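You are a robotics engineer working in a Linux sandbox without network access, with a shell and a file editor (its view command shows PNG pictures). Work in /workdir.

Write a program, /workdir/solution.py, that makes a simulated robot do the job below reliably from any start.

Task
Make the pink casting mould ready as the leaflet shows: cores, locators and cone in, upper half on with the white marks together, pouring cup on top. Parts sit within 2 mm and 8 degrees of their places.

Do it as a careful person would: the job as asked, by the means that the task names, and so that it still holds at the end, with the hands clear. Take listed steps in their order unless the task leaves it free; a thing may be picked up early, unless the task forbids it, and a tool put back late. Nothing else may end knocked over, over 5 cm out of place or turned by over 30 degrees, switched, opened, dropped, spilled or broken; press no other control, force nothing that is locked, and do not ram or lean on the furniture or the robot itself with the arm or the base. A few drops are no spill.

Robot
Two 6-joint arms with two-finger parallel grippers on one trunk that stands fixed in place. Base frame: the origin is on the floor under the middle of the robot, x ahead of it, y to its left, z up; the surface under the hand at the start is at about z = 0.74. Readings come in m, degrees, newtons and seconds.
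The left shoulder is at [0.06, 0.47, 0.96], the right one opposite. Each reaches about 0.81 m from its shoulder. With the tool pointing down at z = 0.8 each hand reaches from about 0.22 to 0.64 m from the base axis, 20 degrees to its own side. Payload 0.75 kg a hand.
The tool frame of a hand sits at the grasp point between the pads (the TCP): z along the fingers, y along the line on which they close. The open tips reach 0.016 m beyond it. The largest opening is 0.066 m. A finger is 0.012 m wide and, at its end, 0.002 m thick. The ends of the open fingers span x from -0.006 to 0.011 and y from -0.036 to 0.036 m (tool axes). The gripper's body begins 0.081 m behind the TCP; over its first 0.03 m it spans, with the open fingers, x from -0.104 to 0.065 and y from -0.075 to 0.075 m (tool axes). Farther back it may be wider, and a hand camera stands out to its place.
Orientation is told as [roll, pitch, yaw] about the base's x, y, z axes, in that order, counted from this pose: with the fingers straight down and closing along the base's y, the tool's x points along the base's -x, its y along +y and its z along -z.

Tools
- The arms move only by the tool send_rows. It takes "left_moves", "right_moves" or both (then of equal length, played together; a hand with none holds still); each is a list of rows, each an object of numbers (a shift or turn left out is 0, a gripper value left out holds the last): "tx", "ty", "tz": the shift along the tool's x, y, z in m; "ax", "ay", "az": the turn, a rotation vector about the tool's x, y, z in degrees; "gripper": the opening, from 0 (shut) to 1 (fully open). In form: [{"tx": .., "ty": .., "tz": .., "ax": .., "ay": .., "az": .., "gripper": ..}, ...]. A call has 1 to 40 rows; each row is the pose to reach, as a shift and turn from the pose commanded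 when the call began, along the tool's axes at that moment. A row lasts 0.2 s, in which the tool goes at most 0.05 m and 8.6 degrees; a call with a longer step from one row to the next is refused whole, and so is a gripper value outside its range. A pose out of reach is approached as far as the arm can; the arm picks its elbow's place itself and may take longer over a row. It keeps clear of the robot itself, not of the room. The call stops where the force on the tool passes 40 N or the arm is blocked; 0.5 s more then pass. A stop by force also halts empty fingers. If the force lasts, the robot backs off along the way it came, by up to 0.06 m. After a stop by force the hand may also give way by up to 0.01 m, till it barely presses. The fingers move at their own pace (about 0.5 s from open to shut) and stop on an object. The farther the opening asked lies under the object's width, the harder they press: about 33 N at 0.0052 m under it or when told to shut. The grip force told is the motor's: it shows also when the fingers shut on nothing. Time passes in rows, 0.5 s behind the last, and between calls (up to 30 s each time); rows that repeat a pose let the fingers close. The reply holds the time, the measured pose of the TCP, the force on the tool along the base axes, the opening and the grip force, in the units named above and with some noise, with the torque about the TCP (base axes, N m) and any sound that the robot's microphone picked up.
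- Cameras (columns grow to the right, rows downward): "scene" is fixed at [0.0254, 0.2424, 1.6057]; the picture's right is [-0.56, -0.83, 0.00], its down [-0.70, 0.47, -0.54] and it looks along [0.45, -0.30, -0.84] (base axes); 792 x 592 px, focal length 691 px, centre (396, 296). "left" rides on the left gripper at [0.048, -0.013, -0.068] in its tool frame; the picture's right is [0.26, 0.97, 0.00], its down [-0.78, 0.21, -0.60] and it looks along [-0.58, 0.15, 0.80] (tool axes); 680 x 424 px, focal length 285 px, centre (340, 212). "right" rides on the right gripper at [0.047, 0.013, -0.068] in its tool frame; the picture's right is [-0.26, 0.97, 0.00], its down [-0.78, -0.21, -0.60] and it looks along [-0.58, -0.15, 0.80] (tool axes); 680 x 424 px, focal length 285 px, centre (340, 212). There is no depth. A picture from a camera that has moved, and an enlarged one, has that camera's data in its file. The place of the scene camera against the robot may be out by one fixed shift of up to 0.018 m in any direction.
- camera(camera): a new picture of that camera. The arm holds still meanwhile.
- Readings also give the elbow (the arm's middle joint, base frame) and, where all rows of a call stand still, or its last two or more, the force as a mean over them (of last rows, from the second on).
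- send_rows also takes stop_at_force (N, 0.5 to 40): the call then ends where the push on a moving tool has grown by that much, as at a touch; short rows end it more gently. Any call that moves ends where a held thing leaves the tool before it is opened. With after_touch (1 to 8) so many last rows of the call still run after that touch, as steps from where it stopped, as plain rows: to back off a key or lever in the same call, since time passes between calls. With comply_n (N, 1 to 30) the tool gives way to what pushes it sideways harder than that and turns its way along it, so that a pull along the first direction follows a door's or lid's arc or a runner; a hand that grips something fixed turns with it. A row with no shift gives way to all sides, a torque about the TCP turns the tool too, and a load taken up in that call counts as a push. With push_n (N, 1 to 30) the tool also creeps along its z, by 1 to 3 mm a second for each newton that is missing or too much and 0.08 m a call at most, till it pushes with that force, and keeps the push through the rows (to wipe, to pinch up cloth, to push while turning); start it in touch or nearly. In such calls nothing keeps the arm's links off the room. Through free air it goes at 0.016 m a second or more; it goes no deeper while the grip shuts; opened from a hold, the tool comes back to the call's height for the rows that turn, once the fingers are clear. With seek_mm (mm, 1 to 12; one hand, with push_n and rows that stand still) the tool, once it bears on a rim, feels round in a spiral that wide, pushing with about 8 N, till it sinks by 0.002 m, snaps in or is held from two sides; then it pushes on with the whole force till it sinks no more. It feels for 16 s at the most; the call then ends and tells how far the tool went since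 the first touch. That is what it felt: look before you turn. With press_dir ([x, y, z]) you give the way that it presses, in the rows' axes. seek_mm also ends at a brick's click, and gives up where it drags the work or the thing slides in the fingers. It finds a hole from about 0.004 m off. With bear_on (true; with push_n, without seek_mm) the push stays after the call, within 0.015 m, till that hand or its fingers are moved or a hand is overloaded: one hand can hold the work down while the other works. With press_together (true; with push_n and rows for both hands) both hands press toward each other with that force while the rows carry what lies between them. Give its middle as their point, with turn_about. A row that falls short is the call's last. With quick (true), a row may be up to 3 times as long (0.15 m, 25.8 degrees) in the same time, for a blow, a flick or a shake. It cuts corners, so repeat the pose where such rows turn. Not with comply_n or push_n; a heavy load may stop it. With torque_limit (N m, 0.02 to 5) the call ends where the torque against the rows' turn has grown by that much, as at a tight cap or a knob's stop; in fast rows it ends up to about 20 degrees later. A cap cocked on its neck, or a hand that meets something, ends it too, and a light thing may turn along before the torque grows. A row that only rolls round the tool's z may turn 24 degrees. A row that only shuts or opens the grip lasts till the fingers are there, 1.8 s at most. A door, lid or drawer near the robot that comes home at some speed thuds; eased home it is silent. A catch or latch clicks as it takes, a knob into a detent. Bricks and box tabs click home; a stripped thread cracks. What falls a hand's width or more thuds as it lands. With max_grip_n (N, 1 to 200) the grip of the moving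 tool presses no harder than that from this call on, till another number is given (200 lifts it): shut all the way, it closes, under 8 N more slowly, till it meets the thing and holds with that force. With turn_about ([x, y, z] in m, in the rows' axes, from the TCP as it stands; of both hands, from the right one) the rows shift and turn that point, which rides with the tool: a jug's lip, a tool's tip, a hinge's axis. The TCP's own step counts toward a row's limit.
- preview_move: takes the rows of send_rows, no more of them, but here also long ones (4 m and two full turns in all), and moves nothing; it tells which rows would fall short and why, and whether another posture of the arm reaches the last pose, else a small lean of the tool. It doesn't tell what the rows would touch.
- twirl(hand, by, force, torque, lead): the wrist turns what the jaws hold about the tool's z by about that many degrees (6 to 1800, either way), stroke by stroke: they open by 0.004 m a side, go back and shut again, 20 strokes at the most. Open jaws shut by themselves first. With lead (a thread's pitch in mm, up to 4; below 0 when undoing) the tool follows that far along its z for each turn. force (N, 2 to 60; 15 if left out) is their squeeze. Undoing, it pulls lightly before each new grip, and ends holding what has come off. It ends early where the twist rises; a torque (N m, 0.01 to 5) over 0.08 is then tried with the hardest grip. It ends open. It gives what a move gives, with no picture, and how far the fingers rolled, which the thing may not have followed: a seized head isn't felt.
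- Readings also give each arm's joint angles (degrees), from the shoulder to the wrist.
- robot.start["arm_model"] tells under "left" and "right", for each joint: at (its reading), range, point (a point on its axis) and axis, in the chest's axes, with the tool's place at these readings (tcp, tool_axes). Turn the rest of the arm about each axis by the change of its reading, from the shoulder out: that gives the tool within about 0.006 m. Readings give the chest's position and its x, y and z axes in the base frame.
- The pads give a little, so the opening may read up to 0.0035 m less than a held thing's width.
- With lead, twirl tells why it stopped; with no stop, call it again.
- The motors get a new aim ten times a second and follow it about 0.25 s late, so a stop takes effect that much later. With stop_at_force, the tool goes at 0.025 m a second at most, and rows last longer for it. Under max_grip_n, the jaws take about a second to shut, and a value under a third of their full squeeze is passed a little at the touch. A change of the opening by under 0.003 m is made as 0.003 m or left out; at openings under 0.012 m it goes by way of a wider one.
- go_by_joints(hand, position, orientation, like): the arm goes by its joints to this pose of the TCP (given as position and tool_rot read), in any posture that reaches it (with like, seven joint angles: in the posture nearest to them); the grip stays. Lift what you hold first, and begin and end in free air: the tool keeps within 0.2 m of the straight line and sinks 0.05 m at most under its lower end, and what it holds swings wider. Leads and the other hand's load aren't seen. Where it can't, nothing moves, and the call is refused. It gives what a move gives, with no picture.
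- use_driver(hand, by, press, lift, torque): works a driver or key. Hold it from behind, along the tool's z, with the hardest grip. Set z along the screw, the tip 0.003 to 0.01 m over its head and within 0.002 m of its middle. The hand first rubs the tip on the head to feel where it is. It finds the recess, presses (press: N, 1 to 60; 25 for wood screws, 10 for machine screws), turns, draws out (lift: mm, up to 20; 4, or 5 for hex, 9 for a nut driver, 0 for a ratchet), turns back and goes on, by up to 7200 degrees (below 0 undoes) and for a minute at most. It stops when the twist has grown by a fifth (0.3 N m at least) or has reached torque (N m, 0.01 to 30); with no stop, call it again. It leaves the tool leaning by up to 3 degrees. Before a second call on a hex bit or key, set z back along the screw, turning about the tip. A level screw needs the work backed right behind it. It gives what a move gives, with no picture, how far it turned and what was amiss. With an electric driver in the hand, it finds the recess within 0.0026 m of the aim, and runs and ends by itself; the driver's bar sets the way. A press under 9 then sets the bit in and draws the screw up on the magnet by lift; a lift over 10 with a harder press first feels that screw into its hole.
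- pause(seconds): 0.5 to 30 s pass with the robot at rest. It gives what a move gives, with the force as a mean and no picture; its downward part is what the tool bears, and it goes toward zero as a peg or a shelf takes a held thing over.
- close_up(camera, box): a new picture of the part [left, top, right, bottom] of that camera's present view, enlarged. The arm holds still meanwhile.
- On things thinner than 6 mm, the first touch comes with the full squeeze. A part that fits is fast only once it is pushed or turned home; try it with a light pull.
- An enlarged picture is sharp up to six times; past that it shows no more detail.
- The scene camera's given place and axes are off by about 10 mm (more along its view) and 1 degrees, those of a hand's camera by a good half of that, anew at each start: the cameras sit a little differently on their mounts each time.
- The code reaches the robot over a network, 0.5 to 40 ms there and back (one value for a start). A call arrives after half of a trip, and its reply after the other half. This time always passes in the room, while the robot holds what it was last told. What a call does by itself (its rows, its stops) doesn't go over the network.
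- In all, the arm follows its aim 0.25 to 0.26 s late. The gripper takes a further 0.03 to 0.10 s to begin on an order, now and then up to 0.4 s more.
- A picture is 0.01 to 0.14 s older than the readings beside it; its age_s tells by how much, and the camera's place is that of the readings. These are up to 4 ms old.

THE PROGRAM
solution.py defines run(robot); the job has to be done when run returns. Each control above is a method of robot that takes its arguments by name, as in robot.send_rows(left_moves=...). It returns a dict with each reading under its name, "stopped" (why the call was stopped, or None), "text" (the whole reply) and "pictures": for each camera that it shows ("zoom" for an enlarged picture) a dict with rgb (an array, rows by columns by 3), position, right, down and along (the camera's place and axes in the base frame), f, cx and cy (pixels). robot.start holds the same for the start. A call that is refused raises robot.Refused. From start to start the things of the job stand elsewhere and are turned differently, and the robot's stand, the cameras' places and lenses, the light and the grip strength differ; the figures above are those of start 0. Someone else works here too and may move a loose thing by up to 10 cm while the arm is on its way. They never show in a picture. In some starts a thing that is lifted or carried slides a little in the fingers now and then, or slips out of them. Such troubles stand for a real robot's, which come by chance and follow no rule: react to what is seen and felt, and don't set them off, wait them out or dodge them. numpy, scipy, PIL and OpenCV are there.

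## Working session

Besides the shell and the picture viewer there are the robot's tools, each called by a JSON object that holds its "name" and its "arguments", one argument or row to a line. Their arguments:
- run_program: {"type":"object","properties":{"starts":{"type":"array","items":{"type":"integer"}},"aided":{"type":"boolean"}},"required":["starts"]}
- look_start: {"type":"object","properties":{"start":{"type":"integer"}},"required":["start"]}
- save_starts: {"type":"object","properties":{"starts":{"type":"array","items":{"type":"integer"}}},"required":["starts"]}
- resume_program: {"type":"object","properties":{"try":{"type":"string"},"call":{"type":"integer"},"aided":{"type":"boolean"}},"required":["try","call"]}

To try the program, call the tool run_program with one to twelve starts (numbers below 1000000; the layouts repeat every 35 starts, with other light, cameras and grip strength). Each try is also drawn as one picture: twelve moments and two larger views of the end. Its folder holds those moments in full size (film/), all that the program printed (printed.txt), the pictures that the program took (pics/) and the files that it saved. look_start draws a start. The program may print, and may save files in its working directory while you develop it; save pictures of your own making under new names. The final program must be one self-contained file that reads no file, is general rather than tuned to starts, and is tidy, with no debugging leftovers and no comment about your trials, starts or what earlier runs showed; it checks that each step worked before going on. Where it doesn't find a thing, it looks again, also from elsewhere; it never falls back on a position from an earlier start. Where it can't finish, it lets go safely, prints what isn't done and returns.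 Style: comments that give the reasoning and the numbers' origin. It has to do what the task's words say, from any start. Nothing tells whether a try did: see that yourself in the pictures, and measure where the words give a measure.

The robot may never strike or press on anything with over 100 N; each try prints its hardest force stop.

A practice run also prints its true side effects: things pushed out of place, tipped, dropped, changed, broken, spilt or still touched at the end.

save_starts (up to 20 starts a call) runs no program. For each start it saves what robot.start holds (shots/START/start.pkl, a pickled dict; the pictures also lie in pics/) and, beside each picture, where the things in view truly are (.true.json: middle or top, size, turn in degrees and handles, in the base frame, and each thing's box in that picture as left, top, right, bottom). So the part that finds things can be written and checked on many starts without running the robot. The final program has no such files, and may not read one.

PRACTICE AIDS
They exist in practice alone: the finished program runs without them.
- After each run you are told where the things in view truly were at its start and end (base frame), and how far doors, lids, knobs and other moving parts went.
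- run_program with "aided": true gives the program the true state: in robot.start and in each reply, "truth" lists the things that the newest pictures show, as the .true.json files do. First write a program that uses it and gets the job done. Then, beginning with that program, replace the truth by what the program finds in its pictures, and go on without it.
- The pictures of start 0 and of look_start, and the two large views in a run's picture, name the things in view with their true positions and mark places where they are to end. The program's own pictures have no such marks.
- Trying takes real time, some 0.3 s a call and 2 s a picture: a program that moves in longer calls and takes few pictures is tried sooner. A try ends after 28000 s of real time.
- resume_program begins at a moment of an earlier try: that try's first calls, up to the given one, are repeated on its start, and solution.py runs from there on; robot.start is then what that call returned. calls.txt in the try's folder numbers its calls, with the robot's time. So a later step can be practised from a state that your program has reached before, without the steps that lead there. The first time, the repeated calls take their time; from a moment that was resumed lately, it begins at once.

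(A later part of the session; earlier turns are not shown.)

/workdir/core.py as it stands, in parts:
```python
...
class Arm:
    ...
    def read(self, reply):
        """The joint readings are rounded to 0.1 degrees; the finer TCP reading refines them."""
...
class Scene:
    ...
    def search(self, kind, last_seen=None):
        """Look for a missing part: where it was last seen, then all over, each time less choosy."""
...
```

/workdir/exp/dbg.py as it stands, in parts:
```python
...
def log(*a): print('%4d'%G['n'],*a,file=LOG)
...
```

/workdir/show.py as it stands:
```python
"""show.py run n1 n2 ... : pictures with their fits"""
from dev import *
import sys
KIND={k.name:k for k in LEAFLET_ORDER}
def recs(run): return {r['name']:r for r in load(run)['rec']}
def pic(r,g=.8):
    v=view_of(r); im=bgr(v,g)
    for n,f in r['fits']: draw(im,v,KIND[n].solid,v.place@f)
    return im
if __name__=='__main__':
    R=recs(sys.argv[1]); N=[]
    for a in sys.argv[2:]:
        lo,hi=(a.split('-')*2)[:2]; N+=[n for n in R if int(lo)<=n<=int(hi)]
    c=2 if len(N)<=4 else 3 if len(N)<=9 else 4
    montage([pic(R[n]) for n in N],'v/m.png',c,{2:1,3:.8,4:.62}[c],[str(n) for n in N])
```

{"name": "run_program", "arguments": {
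  "starts": [50,57,58,45,15,16,26,59,60,61,62,63],
  "aided": true
}}

```text
start 50: the program ran to its end; ended at 1316 s after 780 calls; force stops 0; side effects: none; picture: runs/026_start50/film.png
truly, at the start (base frame, m): lower mould half middle [0.41, -0.023, 0.762], turned -90.0 degrees; drop core middle [0.332, 0.112, 0.763], turned -80.0 degrees; drop core middle [0.274, 0.093, 0.745], turned 98.0 degrees; drop core middle [0.353, 0.206, 0.763], turned -18.0 degrees; drop core middle [0.273, -0.076, 0.751], turned 107.0 degrees; round core middle [0.54, -0.052, 0.751], turned 31.0 degrees; round core middle [0.32, 0.218, 0.763], turned 128.0 degrees; round core middle [0.43, 0.272, 0.763], turned 51.0 degrees; round core middle [0.434, 0.112, 0.763], turned -90.0 degrees; domed locator middle [0.448, 0.208, 0.762], turned -1.0 degrees; domed locator middle [0.382, 0.112, 0.762], turned -90.0 degrees; domed locator middle [0.297, 0.159, 0.762], turned -27.0 degrees; spreader cone middle [0.562, -0.007, 0.75], turned -33.0 degrees; upper mould half middle [0.32, -0.258, 0.773], turned 95.0 degrees; pouring cup middle [0.48, 0.257, 0.775], turned -90.0 degrees; mould board middle [0.41, -0.023, 0.753], turned -90.0 degrees
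truly, at the end (base frame, m): lower mould half middle [0.41, -0.023, 0.762], turned -90.0 degrees; spreader cone middle [0.41, -0.023, 0.778], turned -168.0 degrees; upper mould half middle [0.41, -0.023, 0.793], turned -90.0 degrees; pouring cup middle [0.41, -0.023, 0.823], turned -90.0 degrees; folded work t-shirt middle [0.422, 0.491, 0.769], turned -89.0 degrees; folded work t-shirt middle [0.428, 0.483, 0.749], turned -91.0 degrees; polishing cloth middle [0.458, -0.497, 0.756], its own corners [[0.374, -0.463, 0.741], [0.354, -0.545, 0.742], [0.524, -0.495, 0.741], [0.495, -0.372, 0.741]], 32% lying open
162 missing {'round core': 1}
170 ASIDE cone
177 LOSE cone [ 320. -130.  762.] lean 137
302 ASIDE drop core
308 LOSE drop core [342. 139. 763.] lean 90
350   confirm drop core 0.26 False [ 1.  -0.8  0.2 -0.  -0.   1.8] TRUE [-4.5 -0.1 -1.4] t90
350 LOSE drop core [340. 140. 758.] lean 90
780 END 1895s cpu 108s pics 221 c1 d1 d1.01 d1 d1 r1.01 r1 r1 r1 l1 l1 l1.01 u1 p1

start 57: the program ran to its end; ended at 974 s after 650 calls; force stops 0; side effects: none; picture: runs/026_start57/film.png
truly, at the start (base frame, m): lower mould half middle [0.46, -0.073, 0.762], turned -90.0 degrees; drop core middle [0.382, 0.062, 0.763], turned -80.0 degrees; drop core middle [0.576, -0.084, 0.763], turned 108.0 degrees; drop core middle [0.351, 0.123, 0.763], turned 96.0 degrees; drop core middle [0.591, -0.046, 0.751], turned 137.0 degrees; round core middle [0.347, 0.067, 0.763], turned -103.0 degrees; round core middle [0.572, 0.159, 0.763], turned -162.0 degrees; round core middle [0.561, 0.126, 0.763], turned 22.0 degrees; round core middle [0.492, 0.054, 0.763], turned -69.0 degrees; domed locator middle [0.448, 0.231, 0.762], turned -87.0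 degrees; domed locator middle [0.426, 0.054, 0.762], turned 121.0 degrees; domed locator middle [0.347, 0.012, 0.762], turned 86.0 degrees; spreader cone middle [0.305, -0.035, 0.75], turned 110.0 degrees; upper mould half middle [0.422, -0.307, 0.773], turned 10.0 degrees; pouring cup middle [0.496, 0.162, 0.775], turned 99.0 degrees; mould board middle [0.46, -0.073, 0.753], turned -90.0 degrees
truly, at the end (base frame, m): lower mould half middle [0.46, -0.072, 0.762], turned -90.0 degrees; upper mould half middle [0.461, -0.072, 0.793], turned -90.0 degrees; pouring cup middle [0.46, -0.072, 0.823], turned 59.0 degrees; polishing cloth middle [0.508, -0.547, 0.756], its own corners [[0.424, -0.513, 0.741], [0.404, -0.595, 0.742], [0.574, -0.545, 0.741], [0.545, -0.422, 0.741]], 32% lying open
463   seated locator False 0.60 0.98 0.6 1.9 TRUE [-0.8 -0.2  1. ] t11
463 LOSE locator [ 377. -100.  776.] lean 0
650 END 1531s cpu 32s pics 182 c1 d2 d1 d1 d1.01 r1 r1 r1 r1.01 l1.11 l1.01 l1 l1 u1.01 p2.01

start 58: the program ran to its end; ended at 804 s after 528 calls; force stops 0; side effects: none; picture: runs/026_start58/film.png
truly, at the start (base frame, m): lower mould half middle [0.418, -0.063, 0.762], turned -177.0 degrees; drop core middle [0.337, 0.06, 0.763], turned -79.0 degrees; drop core middle [0.297, -0.056, 0.763], turned -72.0 degrees; drop core middle [0.394, 0.218, 0.763], turned 96.0 degrees; drop core middle [0.41, 0.108, 0.763], turned 141.0 degrees; round core middle [0.477, 0.077, 0.763], turned 125.0 degrees; round core middle [0.556, 0.233, 0.747], turned 90.0 degrees; round core middle [0.432, 0.225, 0.763], turned -102.0 degrees; round core middle [0.439, 0.06, 0.763], turned -89.0 degrees; domed locator middle [0.496, 0.144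, 0.762], turned -95.0 degrees; domed locator middle [0.412, 0.075, 0.762], turned 97.0 degrees; domed locator middle [0.297, 0.109, 0.762], turned -103.0 degrees; spreader cone middle [0.531, 0.081, 0.764], turned 118.0 degrees; upper mould half middle [0.418, -0.3, 0.773], turned -54.0 degrees; pouring cup middle [0.484, 0.206, 0.775], turned -89.0 degrees; mould board middle [0.416, -0.075, 0.753], turned -89.0 degrees
truly, at the end (base frame, m): lower mould half middle [0.418, -0.063, 0.762], turned -177.0 degrees; spreader cone middle [0.418, -0.063, 0.778], turned 103.0 degrees; upper mould half middle [0.418, -0.064, 0.793], turned -176.0 degrees; pouring cup middle [0.418, -0.063, 0.823], turned 173.0 degrees; folded work t-shirt middle [0.422, 0.441, 0.769], turned -89.0 degrees; folded work t-shirt middle [0.428, 0.433, 0.749], turned -91.0 degrees; polishing cloth middle [0.458, -0.547, 0.756], its own corners [[0.374, -0.513, 0.741], [0.354, -0.595, 0.742], [0.524, -0.545, 0.741], [0.495, -0.422, 0.741]], 32% lying open
335   confirm round core 0.06 False [-3.9 -2.   0.3 -0.   0.   3.7] TRUE [  9.7 -70.8  -0.3] t
335 LOSE round core [552. 232. 747.] lean 90
528 END 1261s cpu 32s pics 164 c1.01 d1 d1 d1 d1 r1 r1 r1 r1 l1 l1 l1 u1 p1

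start 45: the program ran to its end; ended at 836 s after 561 calls; force stops 0; side effects: none; picture: runs/026_start45/film.png
truly, at the start (base frame, m): lower mould half middle [0.41, -0.023, 0.762], turned -90.0 degrees; drop core middle [0.332, 0.112, 0.763], turned -80.0 degrees; drop core middle [0.298, 0.086, 0.763], turned -15.0 degrees; drop core middle [0.28, 0.22, 0.751], turned 150.0 degrees; drop core middle [0.542, 0.015, 0.751], turned 90.0 degrees; round core middle [0.273, 0.164, 0.751], turned 1.0 degrees; round core middle [0.424, 0.29, 0.763], turned 45.0 degrees; round core middle [0.446, 0.201, 0.763], turned 78.0 degrees; round core middle [0.43, 0.086, 0.763], turned 93.0 degrees; domed locator middle [0.343, 0.277, 0.762], turned 149.0 degrees; domed locator middle [0.382, 0.112, 0.762], turned -90.0 degrees; domed locator middle [0.386, 0.152, 0.762], turned -127.0 degrees; spreader cone middle [0.562, 0.1, 0.75], turned 53.0 degrees; upper mould half middle [0.436, -0.255, 0.773], turned 79.0 degrees; pouring cup middle [0.526, 0.228, 0.775], turned -112.0 degrees; mould board middle [0.41, -0.023, 0.753], turned -90.0 degrees
truly, at the end (base frame, m): lower mould half middle [0.411, -0.023, 0.762], turned -90.0 degrees; spreader cone middle [0.411, -0.023, 0.778], turned 157.0 degrees; upper mould half middle [0.411, -0.022, 0.793], turned -90.0 degrees; pouring cup middle [0.41, -0.021, 0.823], turned -145.0 degrees; folded work t-shirt middle [0.422, 0.491, 0.769], turned -89.0 degrees; folded work t-shirt middle [0.428, 0.483, 0.749], turned -91.0 degrees; polishing cloth middle [0.458, -0.497, 0.756], its own corners [[0.374, -0.463, 0.741], [0.354, -0.545, 0.742], [0.524, -0.495, 0.741], [0.495, -0.372, 0.741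]], 32% lying open
561 END 1318s cpu 32s pics 162 c1 d1.11 d1.11 d1.11 d1.01 r1 r1 r1 r1 l1 l1 l1 u1.11 p1

start 15: the program ran to its end; ended at 1012 s after 645 calls; force stops 0; side effects: none; picture: runs/026_start15/film.png
truly, at the start (base frame, m): lower mould half middle [0.41, -0.023, 0.762], turned -90.0 degrees; drop core middle [0.332, 0.112, 0.763], turned -80.0 degrees; drop core middle [0.274, 0.093, 0.745], turned 98.0 degrees; drop core middle [0.353, 0.206, 0.763], turned -18.0 degrees; drop core middle [0.273, -0.076, 0.751], turned 107.0 degrees; round core middle [0.54, -0.052, 0.751], turned 31.0 degrees; round core middle [0.32, 0.218, 0.763], turned 128.0 degrees; round core middle [0.43, 0.272, 0.763], turned 51.0 degrees; round core middle [0.434, 0.112, 0.763], turned -90.0 degrees; domed locator middle [0.448, 0.208, 0.762], turned -1.0 degrees; domed locator middle [0.382, 0.112, 0.762], turned -90.0 degrees; domed locator middle [0.297, 0.159, 0.762], turned -27.0 degrees; spreader cone middle [0.562, -0.007, 0.75], turned -33.0 degrees; upper mould half middle [0.32, -0.258, 0.773], turned 95.0 degrees; pouring cup middle [0.48, 0.257, 0.775], turned -90.0 degrees; mould board middle [0.41, -0.023, 0.753], turned -90.0 degrees
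truly, at the end (base frame, m): lower mould half middle [0.409, -0.023, 0.762], turned -88.0 degrees; spreader cone middle [0.409, -0.023, 0.778], turned -161.0 degrees; upper mould half middle [0.409, -0.023, 0.793], turned -88.0 degrees; pouring cup middle [0.409, -0.022, 0.823], turned -14.0 degrees; folded work t-shirt middle [0.422, 0.491, 0.769], turned -89.0 degrees; folded work t-shirt middle [0.428, 0.483, 0.749], turned -91.0 degrees; polishing cloth middle [0.458, -0.497, 0.756], its own corners [[0.374, -0.463, 0.741], [0.354, -0.545, 0.742], [0.524, -0.495, 0.741], [0.495, -0.372, 0.741]], 32% lying open
141 ASIDE cone
148 LOSE cone [ 321. -130.  762.] lean 137
290 ASIDE drop core
296 LOSE drop core [343. 137. 763.] lean 89
363 CANNOT PUT
363 CANNOT PUT
365 ASIDE drop core
645 END 1670s cpu 53s pics 177 c1.01 d1.11 d1 d1.01 d1.11 d1 r1 r1 r1 r1.01 l1.11 l1.11 l1 u1

start 16: the program ran to its end; ended at 916 s after 620 calls; force stops 0; side effects: none; picture: runs/026_start16/film.png
truly, at the start (base frame, m): lower mould half middle [0.51, -0.073, 0.762], turned -90.0 degrees; drop core middle [0.444, 0.045, 0.763], turned 30.0 degrees; drop core middle [0.403, 0.089, 0.763], turned -172.0 degrees; drop core middle [0.458, 0.131, 0.763], turned -3.0 degrees; drop core middle [0.393, -0.028, 0.763], turned 133.0 degrees; round core middle [0.457, -0.199, 0.763], turned -116.0 degrees; round core middle [0.408, 0.147, 0.763], turned -130.0 degrees; round core middle [0.505, 0.116, 0.763], turned -70.0 degrees; round core middle [0.518, 0.066, 0.763], turned 153.0 degrees; domed locator middle [0.364, 0.202, 0.747], turned -90.0 degrees; domed locator middle [0.482, 0.062, 0.762], turned -90.0 degrees; domed locator middle [0.537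, 0.112, 0.762], turned -50.0 degrees; spreader cone middle [0.618, 0.103, 0.764], turned -79.0 degrees; upper mould half middle [0.511, -0.326, 0.773], turned 90.0 degrees; pouring cup middle [0.654, 0.152, 0.76], turned 174.0 degrees; mould board middle [0.51, -0.073, 0.753], turned -90.0 degrees
truly, at the end (base frame, m): lower mould half middle [0.513, -0.074, 0.762], turned -90.0 degrees; drop core middle [0.548, -0.11, 0.773], turned 44.0 degrees; drop core middle [0.478, -0.039, 0.773], turned -135.0 degrees; drop core middle [0.548, -0.04, 0.773], turned 134.0 degrees; drop core middle [0.478, -0.109, 0.773], turned -46.0 degrees; round core middle [0.513, -0.131, 0.773], turned -85.0 degrees; round core middle [0.569, -0.075, 0.773], turned -129.0 degrees; round core middle [0.457, -0.074, 0.773], turned -104.0 degrees; domed locator middle [0.44, -0.101, 0.776], turned -126.0 degrees; domed locator middle [0.539, -0.002, 0.776], turned -39.0 degrees; spreader cone middle [0.513, -0.075, 0.778], turned -132.0 degrees; upper mould half middle [0.512, -0.075, 0.793], turned -90.0 degrees; pouring cup middle [0.513, -0.075, 0.823], turned -141.0 degrees; folded work t-shirt middle [0.522, 0.441, 0.769], turned -89.0 degrees; folded work t-shirt middle [0.528, 0.433, 0.749], turned -91.0 degrees; polishing cloth middle [0.558, -0.547, 0.756], its own corners [[0.474, -0.513, 0.741], [0.454, -0.595, 0.742], [0.624, -0.545, 0.741], [0.595, -0.422, 0.741]], 32% lying open
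162   seated cone False 0.55 0.85 1.4 4.7 TRUE [ 0.4 -0.9  2. ] t12
162 LOSE cone [513. -78. 778.] lean 0
229 STOPPED send_rows stopped in row 5 (right hand): the held thing left the tool; the command
230 restate right [-0.  -1.4 -0.5  0.2  0.1 -0.3]
231 NO GRIP gap 0.0
231 LOSE drop core [451.  47. 762.] lean 2
620 END 1447s cpu 34s pics 182 c1 c1 d1 d1 d1.01 d2 r1 r1 r1.01 r1 l1 l1.01 l1 u1.01 p2

start 26: the program ran to its end; ended at 1294 s after 803 calls; force stops 0; side effects: none; picture: runs/026_start26/film.png
truly, at the start (base frame, m): lower mould half middle [0.41, -0.073, 0.762], turned -90.0 degrees; drop core middle [0.339, 0.073, 0.763], turned 122.0 degrees; drop core middle [0.497, 0.065, 0.763], turned -73.0 degrees; drop core middle [0.302, 0.223, 0.763], turned 26.0 degrees; drop core middle [0.543, 0.038, 0.746], turned -91.0 degrees; round core middle [0.279, -0.049, 0.751], turned -114.0 degrees; round core middle [0.401, 0.23, 0.763], turned 23.0 degrees; round core middle [0.42, 0.176, 0.763], turned 103.0 degrees; round core middle [0.426, 0.052, 0.763], turned -163.0 degrees; domed locator middle [0.295, 0.152, 0.762], turned -105.0 degrees; domed locator middle [0.382, 0.062, 0.762], turned -90.0 degrees; domed locator middle [0.556, -0.144, 0.747], turned -90.0 degrees; spreader cone middle [0.566, -0.06, 0.75], turned -14.0 degrees; upper mould half middle [0.41, -0.298, 0.773], turned -55.0 degrees; pouring cup middle [0.48, 0.207, 0.775], turned -90.0 degrees; mould board middle [0.41, -0.073, 0.753], turned -90.0 degrees
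truly, at the end (base frame, m): lower mould half middle [0.409, -0.076, 0.762], turned -90.0 degrees; spreader cone middle [0.409, -0.076, 0.778], turned 140.0 degrees; upper mould half middle [0.409, -0.076, 0.793], turned -90.0 degrees; pouring cup middle [0.408, -0.075, 0.823], turned -50.0 degrees; folded work t-shirt middle [0.422, 0.441, 0.769], turned -89.0 degrees; folded work t-shirt middle [0.428, 0.433, 0.749], turned -91.0 degrees; polishing cloth middle [0.458, -0.547, 0.756], its own corners [[0.374, -0.513, 0.741], [0.354, -0.595, 0.742], [0.524, -0.545, 0.741], [0.495, -0.422, 0.741]], 32% lying open
304 ASIDE drop core
311 LOSE drop core [338. 169. 778.] lean 90
330 CANNOT PUT
340   confirm drop core 0.21 False [0.2 1.8 0.7 0.  0.  2.3] TRUE [ 0.1  7.  -1.8] t90
340 LOSE drop core [361. 110. 758.] lean 90
447 CANNOT PUT
447 CANNOT PUT
803 END 2163s cpu 67s pics 210 c1.01 d1 d1.01 d1 d4.44 d1 r1 r1.11 r1 r1 l2.22 l1 l1.11 u1 p1

start 59: the program ran to its end; ended at 1928 s after 1101 calls; force stops 0; side effects: none; picture: runs/026_start59/film.png
truly, at the start (base frame, m): lower mould half middle [0.46, -0.073, 0.762], turned -90.0 degrees; drop core middle [0.382, 0.062, 0.763], turned -80.0 degrees; drop core middle [0.454, 0.1, 0.763], turned -112.0 degrees; drop core middle [0.357, 0.123, 0.763], turned -180.0 degrees; drop core middle [0.342, 0.064, 0.763], turned 56.0 degrees; round core middle [0.346, -0.178, 0.763], turned 58.0 degrees; round core middle [0.597, 0.2, 0.747], turned 91.0 degrees; round core middle [0.464, 0.193, 0.763], turned -33.0 degrees; round core middle [0.484, 0.062, 0.763], turned -90.0 degrees; domed locator middle [0.415, 0.165, 0.762], turned 106.0 degrees; domed locator middle [0.443,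 0.044, 0.762], turned 15.0 degrees; domed locator middle [0.332, -0.038, 0.75], turned -69.0 degrees; spreader cone middle [0.593, 0.029, 0.757], turned -71.0 degrees; upper mould half middle [0.521, -0.297, 0.773], turned -10.0 degrees; pouring cup middle [0.572, 0.135, 0.775], turned 133.0 degrees; mould board middle [0.46, -0.073, 0.753], turned -90.0 degrees
truly, at the end (base frame, m): lower mould half middle [0.46, -0.073, 0.762], turned -90.0 degrees; upper mould half middle [0.461, -0.073, 0.793], turned -90.0 degrees; pouring cup middle [0.462, -0.075, 0.826], turned 143.0 degrees; folded work t-shirt middle [0.472, 0.441, 0.769], turned -89.0 degrees; folded work t-shirt middle [0.478, 0.433, 0.749], turned -91.0 degrees; polishing cloth middle [0.508, -0.547, 0.756], its own corners [[0.424, -0.513, 0.741], [0.404, -0.595, 0.742], [0.574, -0.545, 0.741], [0.545, -0.422, 0.741]], 32% lying open
515   confirm locator 0.02 False [ 2.3  2.6 -0.   0.   0.   0. ] TRUE [ 10.3 -62.9   0. ] t0
515 LOSE locator [280.  20. 750.] lean 0
691 missing {'pouring cup': 1}
727 missing {'pouring cup': 1}
843 missing {'pouring cup': 1}
977 missing {'pouring cup': 1}
1029 missing {'pouring cup': 1}
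1101 OUT OF CALLS
1101 END 2598s cpu 114s pics 354 c1 d1.01 d2 d1 d1.01 r1 r1 r1 r1.01 l1 l1 l1.11 l1.01 u1 p1

start 60: the program ran to its end; ended at 872 s after 585 calls; force stops 0; side effects: none; picture: runs/026_start60/film.png
truly, at the start (base frame, m): lower mould half middle [0.41, -0.073, 0.762], turned -90.0 degrees; drop core middle [0.332, 0.062, 0.763], turned -80.0 degrees; drop core middle [0.497, 0.104, 0.763], turned 93.0 degrees; drop core middle [0.42, 0.212, 0.763], turned 52.0 degrees; drop core middle [0.278, -0.083, 0.751], turned -163.0 degrees; round core middle [0.297, -0.034, 0.763], turned 42.0 degrees; round core middle [0.427, 0.174, 0.763], turned -103.0 degrees; round core middle [0.501, 0.157, 0.763], turned -44.0 degrees; round core middle [0.434, 0.062, 0.763], turned -90.0 degrees; domed locator middle [0.352, 0.168, 0.762], turned 112.0 degrees; domed locator middle [0.382, 0.062, 0.762], turned -90.0 degrees; domed locator middle [0.538, 0.088, 0.75], turned -58.0 degrees; spreader cone middle [0.276, 0.049, 0.757], turned -132.0 degrees; upper mould half middle [0.445, -0.285, 0.773], turned 10.0 degrees; pouring cup middle [0.48, 0.207, 0.775], turned -90.0 degrees; mould board middle [0.41, -0.073, 0.753], turned -90.0 degrees
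truly, at the end (base frame, m): lower mould half middle [0.411, -0.075, 0.762], turned -90.0 degrees; spreader cone middle [0.411, -0.075, 0.778], turned -36.0 degrees; upper mould half middle [0.411, -0.075, 0.793], turned -90.0 degrees; pouring cup middle [0.411, -0.075, 0.823], turned -88.0 degrees; folded work t-shirt middle [0.422, 0.441, 0.769], turned -89.0 degrees; folded work t-shirt middle [0.428, 0.433, 0.749], turned -91.0 degrees; polishing cloth middle [0.458, -0.547, 0.756], its own corners [[0.374, -0.513, 0.741], [0.354, -0.595, 0.742], [0.524, -0.545, 0.741], [0.495, -0.422, 0.741]], 32% lying open
261 ASIDE drop core
267 LOSE drop core [330. 210. 763.] lean 0
399   confirm locator 0.05 False [ 2.1 -1.   0.1  0.   0.   0. ] TRUE [71.9 65.9 -0.1] t0
399 LOSE locator [382.  62. 762.] lean 0
485 ASIDE locator
491 LOSE locator [400. 190. 762.] lean 0
585 END 1408s cpu 35s pics 174 c1.11 d1 d1 d1.01 d1 r1 r1.01 r1 r1 l1 l2.01 l1 u1 p1

start 61: the program ran to its end; ended at 1141 s after 711 calls; force stops 0; side effects: none; picture: runs/026_start61/film.png
truly, at the start (base frame, m): lower mould half middle [0.41, -0.073, 0.762], turned -90.0 degrees; drop core middle [0.339, 0.073, 0.763], turned 122.0 degrees; drop core middle [0.497, 0.065, 0.763], turned -73.0 degrees; drop core middle [0.302, 0.223, 0.763], turned 26.0 degrees; drop core middle [0.543, 0.038, 0.746], turned -91.0 degrees; round core middle [0.279, -0.049, 0.751], turned -114.0 degrees; round core middle [0.401, 0.23, 0.763], turned 23.0 degrees; round core middle [0.42, 0.176, 0.763], turned 103.0 degrees; round core middle [0.426, 0.052, 0.763], turned -163.0 degrees; domed locator middle [0.295, 0.152, 0.762], turned -105.0 degrees; domed locator middle [0.382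, 0.062, 0.762], turned -90.0 degrees; domed locator middle [0.556, -0.144, 0.747], turned -90.0 degrees; spreader cone middle [0.566, -0.06, 0.75], turned -14.0 degrees; upper mould half middle [0.41, -0.298, 0.773], turned -55.0 degrees; pouring cup middle [0.48, 0.207, 0.775], turned -90.0 degrees; mould board middle [0.41, -0.073, 0.753], turned -90.0 degrees
truly, at the end (base frame, m): lower mould half middle [0.41, -0.074, 0.762], turned -90.0 degrees; spreader cone middle [0.41, -0.073, 0.778], turned 162.0 degrees; upper mould half middle [0.41, -0.073, 0.793], turned -90.0 degrees; pouring cup middle [0.41, -0.074, 0.823], turned -148.0 degrees; folded work t-shirt middle [0.422, 0.441, 0.769], turned -89.0 degrees; folded work t-shirt middle [0.428, 0.433, 0.749], turned -91.0 degrees; polishing cloth middle [0.458, -0.547, 0.756], its own corners [[0.374, -0.513, 0.741], [0.354, -0.595, 0.742], [0.524, -0.545, 0.741], [0.495, -0.422, 0.741]], 32% lying open
234   confirm drop core 0.02 False [ 1.7 -0.1 -0.1  0.   0.  -1.8] TRUE [-21.2 -58.6   0.1] t0
234 LOSE drop core [337.  75. 763.] lean 0
319 ASIDE drop core
326 LOSE drop core [330. 181. 758.] lean 90
355   confirm drop core 0.19 False [-3.  -3.6  0.1 -0.   0.   1.7] TRUE [ 9.6 12.8 -1.2] t90
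355 LOSE drop core [380. 120. 758.] lean 90
370 STOPPED send_rows stopped in row 5 (left hand): the held thing left the tool; the commande
711 END 1691s cpu 65s pics 193 c1.01 d1 d1 d1.01 d1 r2.01 r1 r1 r1 l1.11 l1 l1 u1 p1

start 62: the program ran to its end; ended at 888 s after 602 calls; force stops 0; side effects: none; picture: runs/026_start62/film.png
truly, at the start (base frame, m): lower mould half middle [0.41, -0.023, 0.762], turned -90.0 degrees; drop core middle [0.332, 0.112, 0.763], turned -80.0 degrees; drop core middle [0.295, -0.096, 0.763], turned 104.0 degrees; drop core middle [0.44, 0.257, 0.763], turned 99.0 degrees; drop core middle [0.547, -0.004, 0.751], turned 30.0 degrees; round core middle [0.33, 0.159, 0.763], turned -90.0 degrees; round core middle [0.401, 0.225, 0.763], turned 104.0 degrees; round core middle [0.434, 0.112, 0.763], turned -90.0 degrees; domed locator middle [0.459, 0.217, 0.762], turned -20.0 degrees; domed locator middle [0.382, 0.112, 0.762], turned -90.0 degrees; domed locator middle [0.545, 0.161, 0.75], turned -177.0 degrees; spreader cone middle [0.545, 0.107, 0.757], turned -98.0 degrees; upper mould half middle [0.445, -0.251, 0.773], turned 106.0 degrees; pouring cup middle [0.523, 0.231, 0.775], turned 153.0 degrees; folded work t-shirt middle [0.422, 0.491, 0.769], turned -89.0 degrees; folded work t-shirt middle [0.428, 0.483, 0.749], turned -91.0 degrees
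truly, at the end (base frame, m): lower mould half middle [0.409, -0.021, 0.762], turned -89.0 degrees; spreader cone middle [0.409, -0.021, 0.778], turned -114.0 degrees; upper mould half middle [0.409, -0.021, 0.793], turned -90.0 degrees; pouring cup middle [0.41, -0.021, 0.823], turned 4.0 degrees; folded work t-shirt middle [0.422, 0.491, 0.769], turned -89.0 degrees; folded work t-shirt middle [0.428, 0.483, 0.749], turned -91.0 degrees; polishing cloth middle [0.458, -0.497, 0.756], its own corners [[0.374, -0.463, 0.741], [0.354, -0.545, 0.742], [0.524, -0.495, 0.741], [0.495, -0.372, 0.741]], 32% lying open
525 ASIDE upper half
602 END 1520s cpu 31s pics 172 c1.01 d1 d1 d1 d1.01 r1.11 r1 r1.11 r1 l1.11 l1 l1.11 u3.02 u1.

start 63: the program ran to its end; ended at 897 s after 589 calls; force stops 0; side effects: none; picture: runs/026_start63/film.png
truly, at the start (base frame, m): lower mould half middle [0.458, -0.075, 0.762], turned -90.0 degrees; drop core middle [0.393, 0.048, 0.763], turned 8.0 degrees; drop core middle [0.345, -0.013, 0.763], turned -85.0 degrees; drop core middle [0.35, 0.142, 0.763], turned -71.0 degrees; drop core middle [0.362, 0.109, 0.763], turned 78.0 degrees; round core middle [0.571, -0.067, 0.763], turned -28.0 degrees; round core middle [0.325, 0.19, 0.747], turned -90.0 degrees; round core middle [0.517, 0.147, 0.763], turned -143.0 degrees; round core middle [0.482, 0.06, 0.763], turned -90.0 degrees; domed locator middle [0.398, 0.13, 0.762], turned -104.0 degrees; domed locator middle [0.444, 0.069, 0.762], turned -117.0 degrees; domed locator middle [0.292, -0.116, 0.747], turned -50.0 degrees; spreader cone middle [0.527, 0.053, 0.764], turned -80.0 degrees; upper mould half middle [0.511, -0.301, 0.773], turned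 84.0 degrees; pouring cup middle [0.527, 0.205, 0.775], turned -90.0 degrees; mould board middle [0.458, -0.075, 0.753], turned -90.0 degrees
truly, at the end (base frame, m): lower mould half middle [0.459, -0.077, 0.762], turned -90.0 degrees; spreader cone middle [0.459, -0.077, 0.778], turned -145.0 degrees; upper mould half middle [0.46, -0.076, 0.793], turned -90.0 degrees; pouring cup middle [0.46, -0.077, 0.823], turned -63.0 degrees; folded work t-shirt middle [0.472, 0.441, 0.769], turned -89.0 degrees; folded work t-shirt middle [0.478, 0.433, 0.749], turned -91.0 degrees; polishing cloth middle [0.508, -0.547, 0.756], its own corners [[0.424, -0.513, 0.741], [0.404, -0.595, 0.742], [0.574, -0.545, 0.741], [0.545, -0.422, 0.741]], 32% lying open
86 restate left [-0.1 -2.   1.9 -0.  -1.  -0.5]
175 CANNOT PUT
175 CANNOT PUT
177 ASIDE cone
183 LOSE cone [290. -72. 752.] lean 0
589 END 1433s cpu 32s pics 171 c2.11 c1 d1 d1 d1.01 d1.01 r1 r1 r1.01 r1.01 l1 l1 l1 u1 p1
```

```bash
cd /workdir && grep -v TEXT runs/026_start59/log.txt | awk '$1>=640 && $1<=760' | cut -c1-220
```

```text
 643   settle [ 1.5  1.3 -1.2] -> [ 0.7  0.6 -0.6  0.  -0.   0.2] 2
 645   gap 51.0
 646   held 0.69 0.68 0.69 [-0.2 -0.1 -0.4  0.2 -0.4 -0.1] gap 51.0 TRUE [-1.4  1.1 -0.8] t0
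 646 INSERT pouring cup [ 0.  0. 28.] tilt 30 camdown
 647   carried [ 1.3  2.1 -6.1  0.3  0.4 -0.1] tq 8.7
 648   closed 0.96 [-0.9  0.2 -0. ]
 650   held 0.71 0.71 0.71 [ 0.   0.   0.1 -0.   0.   0. ] gap 51.0 TRUE [ 0.4 -0.1 -0.1] t0
 651   closed 0.97 [-0.4  0.2 -0.3]
 657   swing from [ 1.1 -1.3  4.7] calls 5 to [ 1.  -2.1 11.8]
 660   held 0.38 0.75 0.75 [ 3.2  0.3 -2.7 -0.6 11.1  0.4] gap 50.9 TRUE [ 0.9 -0.6 -0. ] t10
 660   down True [ 4.1 -6.8  1.6] [ 0.3  1.   2.7  8.9  4.6 -0. ] [-5.1, 7.0, 9.1] TRUE [ 0.9 -0.6 -0. ] t10
 663 LOSE pouring cup [458. -77. 823.] lean 0
 663 inspect
 667   closed 0.87 [ 1.3 -1.1  0.2]
 670   closed 0.77 [0.8 0.5 0.4]
 670   seated pouring cup False 0.14 0.70 0.2 7.3 TRUE [ 0.9 -2.5  3. ] t10
 670 inspected True 13
 670 examine [458.  -77.3 823. ]
 672 survey 4 ()
 681 examine [ 252. -354.  762.]
 683 examine [ 254. -268.  762.]
 685 examine [ 254. -294.  762.]
 687 examine [ 254. -312.  762.]
 689 examine [ 254. -336.  762.]
 691 missing {'pouring cup': 1}
 691 survey 12 (0.25,)
 720 examine [530. 194. 762.]
 727   recognise locator [528. 201. 767.] lean 92 0.31 TRUE [ -42.7 -206.1    9.1] t0
 727 missing {'pouring cup': 1}
 727 survey 12 (0.18,)
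 757 examine [530. 196. 762.]
 760 examine [ 716. -286.  762.]
```

```bash
cd /workdir && ./py show.py 026_start59 648-672 && ls runs/026_start59/x_6[4-7]*
```

```text
runs/026_start59/x_64.jpg
runs/026_start59/x_646.jpg
runs/026_start59/x_648.jpg
runs/026_start59/x_650.jpg
runs/026_start59/x_651.jpg
runs/026_start59/x_66.jpg
runs/026_start59/x_660.jpg
runs/026_start59/x_667.jpg
runs/026_start59/x_670.jpg
runs/026_start59/x_672.jpg
runs/026_start59/x_675.jpg
runs/026_start59/x_677.jpg
runs/026_start59/x_679.jpg
```

View /workdir/v/m.png

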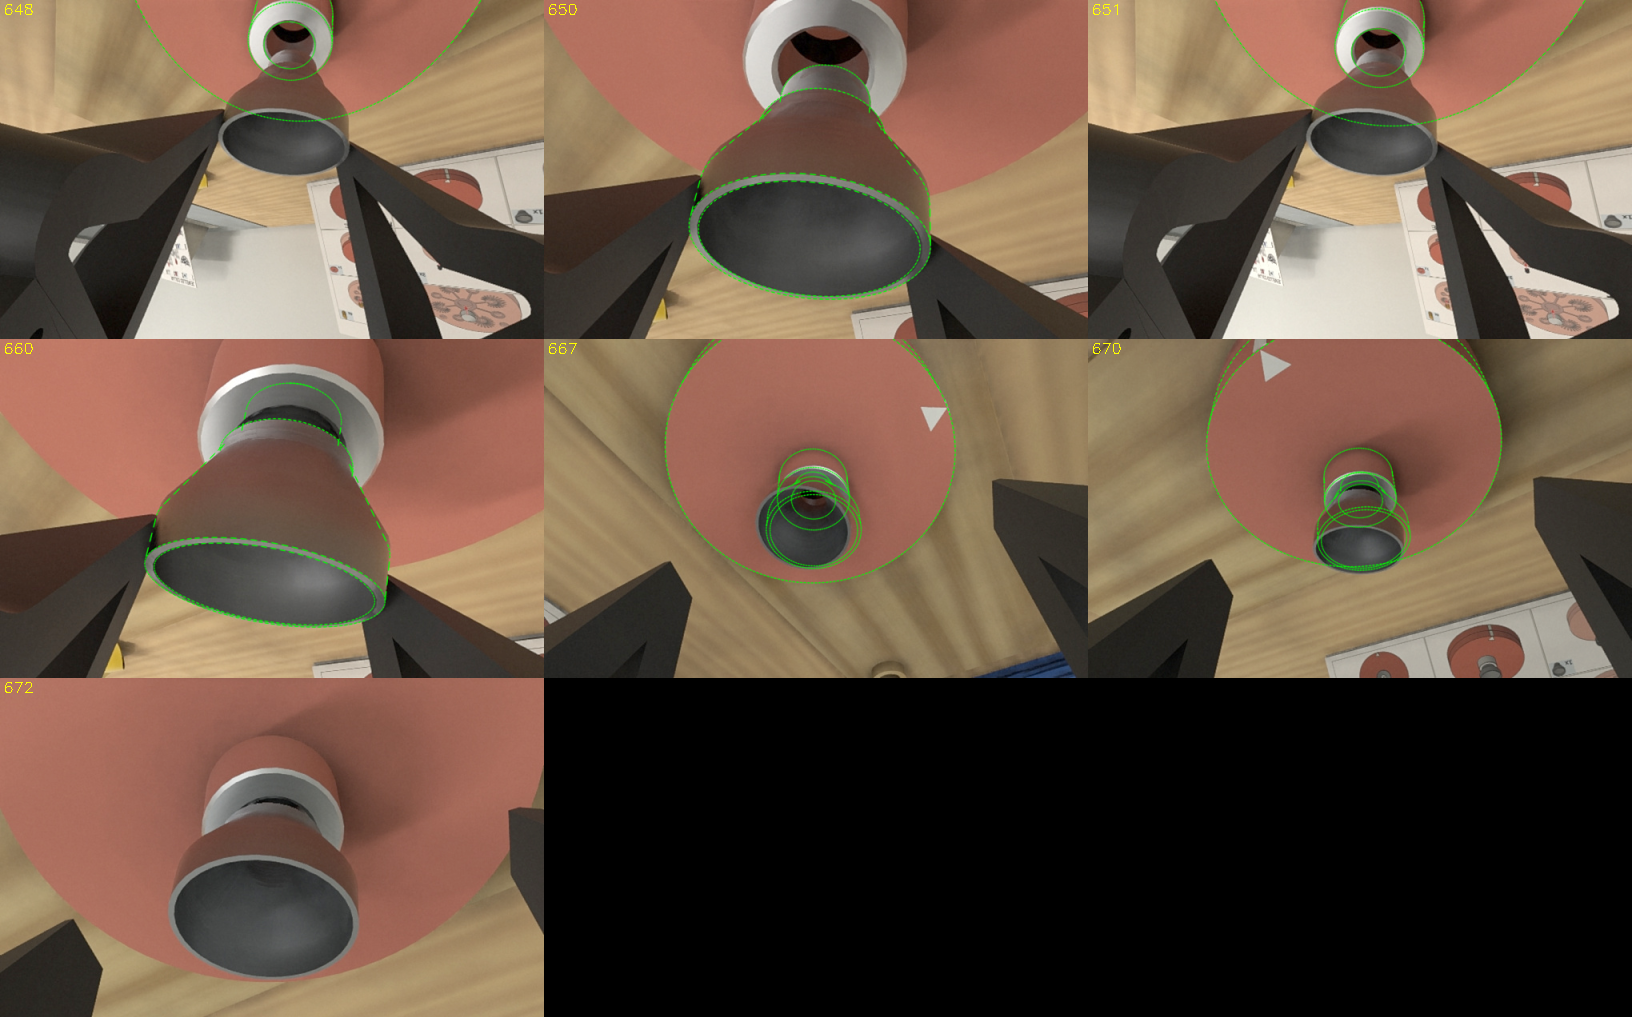

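```bash
cd /workdir && cat > exp/cock.py <<'EOF'
import sys,re,glob,numpy as np
rows=[]
for d in sorted(sum([glob.glob(f'runs/{r}_*') for r in sys.argv[1:]],[])):
    L=open(d+'/log.txt').read().split('\n'); kind=None
    for i,l in enumerate(L):
        m=re.search(r'INSERT (\w+)',l)
        if m: kind=m.group(1)
        if ' down True' in l:
            v=[np.array(x.replace(',',' ').split(),float) for x in re.findall(r'\[([^\]]*)\]',l)]
            t=re.search(r' t(\d+)',l)
            nxt=[x for x in L[i+1:i+12] if ' seated ' in x or ' upper ' in x]
            ok=nxt and (' True ' in nxt[0] or ' upper ' in nxt[0])
            t2=re.search(r' t(\d+)',nxt[0]) if nxt else None
            rows.append((d[5:],l.split()[0],kind,np.hypot(*v[1][3:5]),v[0][2],v[1][2],int(t.group(1)) if t else -1,bool(ok),int(t2.group(1)) if t2 else -1))
for k in sorted({r[2] for r in rows}):
    R=[r for r in rows if r[2]==k]; a=np.array([r[3] for r in R]); h=np.array([max(r[4],r[5]) for r in R])
    print(k,len(R),'lean pct50/90/99',np.percentile(a,[50,90,99]).round(1),'height',np.percentile(h,[50,90,99]).round(1))
    for r in R:
        if r[3]>4.5 or not r[7] or max(r[4:6])>2.2: print('   ',r[0],r[1],'lean %.1f felt %.1f seen %.1f true tilt %d ok %s after %d'%r[3:])
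EOF
./py exp/cock.py 019 020 021 026; sed -n 1,162p src/b_shapes.py
```

```text
cone 48 lean pct50/90/99 [0.8 2.3 9.2] height [0.4 1.2 2.4]
    019_start32 203 lean 9.0 felt 1.0 seen 1.8 true tilt 9 ok True after 0
    021_start55 230 lean 6.5 felt 0.9 seen 1.3 true tilt 7 ok True after 0
    026_start16 158 lean 9.3 felt 2.7 seen 3.0 true tilt 9 ok False after 12
drop 189 lean pct50/90/99 [0.9 3.3 9.6] height [0.3 1.2 2.8]
    019_start17 182 lean 7.5 felt 0.9 seen 1.4 true tilt 8 ok False after 7
    019_start30 196 lean 6.8 felt 1.2 seen 2.6 true tilt 8 ok False after 8
    019_start34 334 lean 8.1 felt 1.5 seen 1.7 true tilt 8 ok False after 8
    020_start39 221 lean 6.3 felt 1.2 seen 1.4 true tilt 7 ok True after 6
    020_start44 370 lean 10.4 felt 1.4 seen 2.1 true tilt 166 ok False after 166
    020_start45 230 lean 9.4 felt 3.3 seen 3.9 true tilt 12 ok False after 12
    020_start45 326 lean 4.9 felt -0.4 seen 1.3 true tilt 1 ok True after 0
    021_start47 247 lean 4.8 felt 3.3 seen 3.5 true tilt 12 ok False after 11
    021_start48 268 lean 7.6 felt -0.5 seen -1.8 true tilt 1 ok True after 0
    021_start52 282 lean 23.7 felt 0.0 seen 2.7 true tilt 1 ok True after 0
    021_start58 223 lean 4.6 felt -0.8 seen -1.0 true tilt 0 ok True after 0
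    026_start63 285 lean 4.5 felt 0.2 seen -1.2 true tilt 1 ok True after 0
locator 144 lean pct50/90/99 [1.3 2.8 6.7] height [0.4 1.3 2.2]
    019_start15 670 lean 2.9 felt 0.8 seen 0.3 true tilt 13 ok False after 13
    019_start17 468 lean 7.4 felt 0.2 seen 0.3 true tilt 1 ok True after 0
    020_start35 481 lean 0.5 felt -0.8 seen -2.2 true tilt 5 ok False after 0
    020_start39 554 lean 0.8 felt 0.5 seen 1.4 true tilt 21 ok False after 21
    020_start46 510 lean 0.4 felt 0.8 seen 2.7 true tilt 30 ok True after 0
    021_start48 388 lean 8.2 felt -1.0 seen -1.9 true tilt 0 ok True after 0
    026_start57 459 lean 1.3 felt 0.5 seen 0.7 true tilt 11 ok False after 11
    026_start59 560 lean 5.8 felt 1.0 seen 0.2 true tilt 11 ok True after 11
pouring 44 lean pct50/90/99 [0.5 1.1 7.2] height [0.  0.7 2.1]
    026_start59 660 lean 10.0 felt 1.6 seen 2.7 true tilt 10 ok False after 10
round 181 lean pct50/90/99 [0.9 3.8 5.1] height [-0.2  0.7  1.6]
    019_start19 485 lean 4.6 felt -0.1 seen -1.4 true tilt 1 ok True after 0
    019_start19 534 lean 4.8 felt 3.0 seen 3.3 true tilt 6 ok True after 0
    019_start33 303 lean 4.5 felt -1.5 seen -2.7 true tilt 1 ok True after 0
    020_start37 471 lean 5.3 felt -1.2 seen -2.3 true tilt 1 ok True after 0
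    020_start37 501 lean 5.1 felt -0.0 seen -1.4 true tilt 1 ok True after 0
    020_start40 445 lean 5.3 felt -1.2 seen -2.4 true tilt 1 ok True after 0
    020_start43 284 lean 3.0 felt -1.1 seen -2.3 true tilt 6 ok False after 5
    021_start51 364 lean 4.5 felt 1.0 seen 0.9 true tilt 5 ok True after 0
    021_start52 312 lean 4.9 felt -0.9 seen -1.9 true tilt 1 ok True after 0
    026_start62 292 lean 4.6 felt -4.9 seen -2.2 true tilt 2 ok True after 0
upper 45 lean pct50/90/99 [0.4 0.9 1.5] height [0.5 1.4 3.1]
    019_start34 631 lean 0.7 felt 3.8 seen 3.8 true tilt 1 ok True after -1


# ---------------------------------------------------------------------------
# Shapes, as measured in enlarged pictures. A part's frame lies in the middle of
# its foot, with z towards its top.
# ---------------------------------------------------------------------------

TABLE_TOP, BOARD_TOP, MOULD_TOP = 740.0, 752.0, 772.0
MOULD_RADIUS, MOULD_THICKNESS = 89.8, 20.0


class Solid:
    """A stack of rings, with points along its edges to compare with a picture."""

    def __init__(self, rings, spacing=1.2):
        rings = np.asarray(rings, float)
        self.corners = rings.reshape(-1, 3)
        beside = np.roll(rings, -1, 1)
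        walls = unit(np.cross(beside[1:] - rings[:-1], rings[1:] - beside[:-1]))
        lid = np.tile([0, 0, 1.0], (1, rings.shape[1], 1))
        faces = np.concatenate([-lid, walls, lid])
        # Each edge, by its two ends and the normals of the two faces that meet in it.
        around = np.stack([rings, beside, faces[:-1], faces[1:]], -2).reshape(-1, 4, 3)
        along = np.stack([rings[:-1], rings[1:], walls, np.roll(walls, 1, 1)], -2).reshape(-1, 4, 3)
        edges = np.concatenate([around, along])
        span = edges[:, 1] - edges[:, 0]
        counts = np.maximum(np.round(length(span) / spacing), 1).astype(int)
        share = np.concatenate([(np.arange(count) + 0.5) / count for count in counts])
        which = np.repeat(np.arange(len(edges)), counts)
        self.points = edges[which, 0] + share[:, None] * span[which]
        self.spans = span[which] / counts[which, None]
        self.faces = edges[which, 2:]
        self.sharp = angle_between(self.faces[:, 0], self.faces[:, 1]) > 43

    def outline(self, eye):
        """The edge points that show from there: the silhouette and the sharp creases."""
        facing = (self.faces * (eye - self.points)[:, None]).sum(-1) > 0
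        shown = (facing[:, 0] != facing[:, 1]) | (facing[:, 0] & self.sharp)
        return self.points[shown], self.spans[shown]


class Assembly:
    """Several solids that are fitted as one."""

    def __init__(self, solids):
        self.solids = solids
        self.corners = np.concatenate([solid.corners for solid in solids])

    def outline(self, eye):
        return map(np.concatenate, zip(*(solid.outline(eye) for solid in self.solids)))


class Above:
    """What shows of a solid that is sunk in a hole up to this height."""

    def __init__(self, solid, height):
        self.solid, self.height, self.corners = solid, height, solid.corners

    def outline(self, eye):
        points, spans = self.solid.outline(eye)
        return points[points[:, Z] > self.height], spans[points[:, Z] > self.height]


class Turned(Solid):
    """A body of revolution from its (radius, height) pairs, perhaps with a bore in its top."""

    def __init__(self, profile, bore=None):
        self.radii, self.heights = np.array(profile, float).T
        top, widest = self.heights[-1], self.radii.max()
        self.hollow = bore is not None
        if self.hollow:
            profile = [*profile, (bore, top + 0.01), (bore, top - 1.5)]
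        circle = level(np.linspace(0, 360, 32 if widest < 20 else 96, endpoint=False))
        super().__init__([circle * radius + [0, 0, height] for radius, height in profile],
                         1.2 if widest < 20 else 3)

    def outline(self, eye):
        points, spans = super().outline(eye)
        if not self.hollow:
            return points, spans
        # The two hollow parts are not convex, so they hide some of their own edges.
        sights = points[:, None] + unit(eye - points)[:, None] * np.geomspace(0.6, 60, 16)[:, None]
        out, up = length(sights[..., :2]), sights[..., Z]
        inside = ((out < np.interp(up, self.heights, self.radii) - 0.4)
                  & (up > 0.1) & (up < self.heights[-1] - 0.1)).any(1)
        return points[~inside], spans[~inside]


def finger(side, gap, back):
    """The last `back` mm of one finger. The hand's frame lies between the two tips."""
    tip = np.array([[-5, 0, 0], [5, 0, 0], [5, 1.5, 0], [-5, 1.5, 0.0]])
    at_25 = np.array([[-13, 2.2, -25], [10.5, 2.2, -25], [10.5, 11.7, -25], [-13, 12, -25.0]])
    rings = np.array([tip + (at_25 - tip) * back / 25, tip]) + [0, gap / 2, 0]
    return (rings * [1, side, 1])[:, ::side]


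# Each hole by its distance from the lower half's middle and its bearing from the white mark.
ROUND_HOLES = [(56.0, bearing) for bearing in (0, 90, 180, 270)]
DROP_HOLES = [(52.0, bearing) for bearing in (45, 135, 225, 315)]
LOCATOR_HOLES = [(77.0, bearing) for bearing in (20, 160, 250)]
# A drop core has a faceted round back and a blunt tip, which points at the middle when seated.
DROP_SECTION = np.vstack([6.53 * level(np.arange(-120, 121, 40.0)),
                          [[-11.5, 0.8, 0], [-11.5, -0.8, 0]]])


class Kind:
    """A kind of part: its shape, where it goes, and how it can rest and be held.

    seats: its places in the lower half's frame. grip_height: where the fingers take it, high
    enough to leave them over the hole. rests: the (lean, spin) pairs in which it may lie still.
    keyed: its heading matters. two_ended: both ends are alike. mass: in kg, where it matters.
    """

    def __init__(self, name, solid, holes, depth, grip_height, rests=(), keyed=False,
                 two_ended=False, mass=0.0):
        self.name, self.solid, self.depth, self.mass = name, solid, depth, mass
        self.seats = [about(Z, float(bearing)) @ shift(out, 0, -depth) for out, bearing in holes]
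        self.rests, self.keyed, self.two_ended = [(0, 0), *rests], keyed, two_ended
        self.grip_height = grip_height
        self.height = solid.corners[:, Z].max()
        self.radius = length(solid.corners[:, :2]).max()
        self.middle = np.array([0, 0, self.height / 2])
        self.blocks = [solid.corners]

    def flipped(self, frame):
        return frame @ shift(z=self.height) @ about(X, 180.0)

    def rest_of(self, frame, within=6):
        """The lean of the resting pose that the frame is near to, or None."""
        tips = [tip for tip, _ in self.rests] + [180] * self.two_ended
        nearest = min(tips, key=lambda tip: abs(tip - lean(frame)))
        return nearest if abs(nearest - lean(frame)) < within else None

    def resting(self, point, yaw, tip, spin=0.0):
        """The frame of such a part, tipped over and spun, that rests on this point."""
        turned = about(Z, yaw) @ about(Y, tip) @ about(Z, spin) @ shift_to(-self.middle)
        lowest = carry(turned, self.solid.corners)[..., Z].min(-1)
        return shift_to(point) @ shift(z=-lowest) @ turned


DOME = [(6.95 * np.cos(angle), 13 + 6.95 * np.sin(angle))
        for angle in np.radians([0, 18, 36, 54, 72, 86])]
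CONE = Kind("cone", Turned([(12, 0), (13, 1), (13, 13.9), (2, 24)]),
            holes=[(0, 0)], depth=6, grip_height=12.5, rests=[(90, 0), (137, 0), (180, 0)])
DROP = Kind("drop core", Solid([DROP_SECTION * size + [0, 0, height]
                                for size, height in ((0.8, 0), (1, 2.1), (1, 19.9), (0.8, 22))]),
            holes=DROP_HOLES, depth=10, grip_height=17, keyed=True, two_ended=True,
            rests=[(90, spin) for spin in (20, -20, 60, -60, 100, -100, 120.6, -120.6)])
ROUND = Kind("round core", Turned([(5.6, 0), (7, 2.3), (7, 19.7), (5.6, 22)]),
             holes=ROUND_HOLES, depth=10, grip_height=17, rests=[(90, 0)], two_ended=True)
LOCATOR = Kind("locator", Turned([(6, 0), (6.95, 1), *DOME]),
               holes=LOCATOR_HOLES, depth=6, grip_height=12.3, rests=[(90, 0)])
UPPER = Kind("upper half",
             Turned([(MOULD_RADIUS, 0), (MOULD_RADIUS, 20), (21.7, 20.01), (21.7, 42)], bore=13.3),
             holes=[(0, 0)], depth=0, grip_height=31, keyed=True, mass=0.6)
CUP = Kind("pouring cup", Turned([(10.8, 0), (11.8, 1), (11.8, 14), (16, 14.01), (16, 16), (26, 36),
                                  (26, 46)], bore=24),
           holes=[(0, 0)], depth=-28, grip_height=41, rests=[(67, 0), (90, 0), (180, 0)])
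DISC = Turned([(MOULD_RADIUS, 0), (MOULD_RADIUS, MOULD_THICKNESS)])
UPPER.blocks = [DISC.corners, UPPER.solid.corners[UPPER.solid.corners[:, Z] > MOULD_THICKNESS]]
INSERTS = [CONE, DROP, ROUND, LOCATOR]
LEAFLET_ORDER = [*INSERTS, UPPER, CUP]
```

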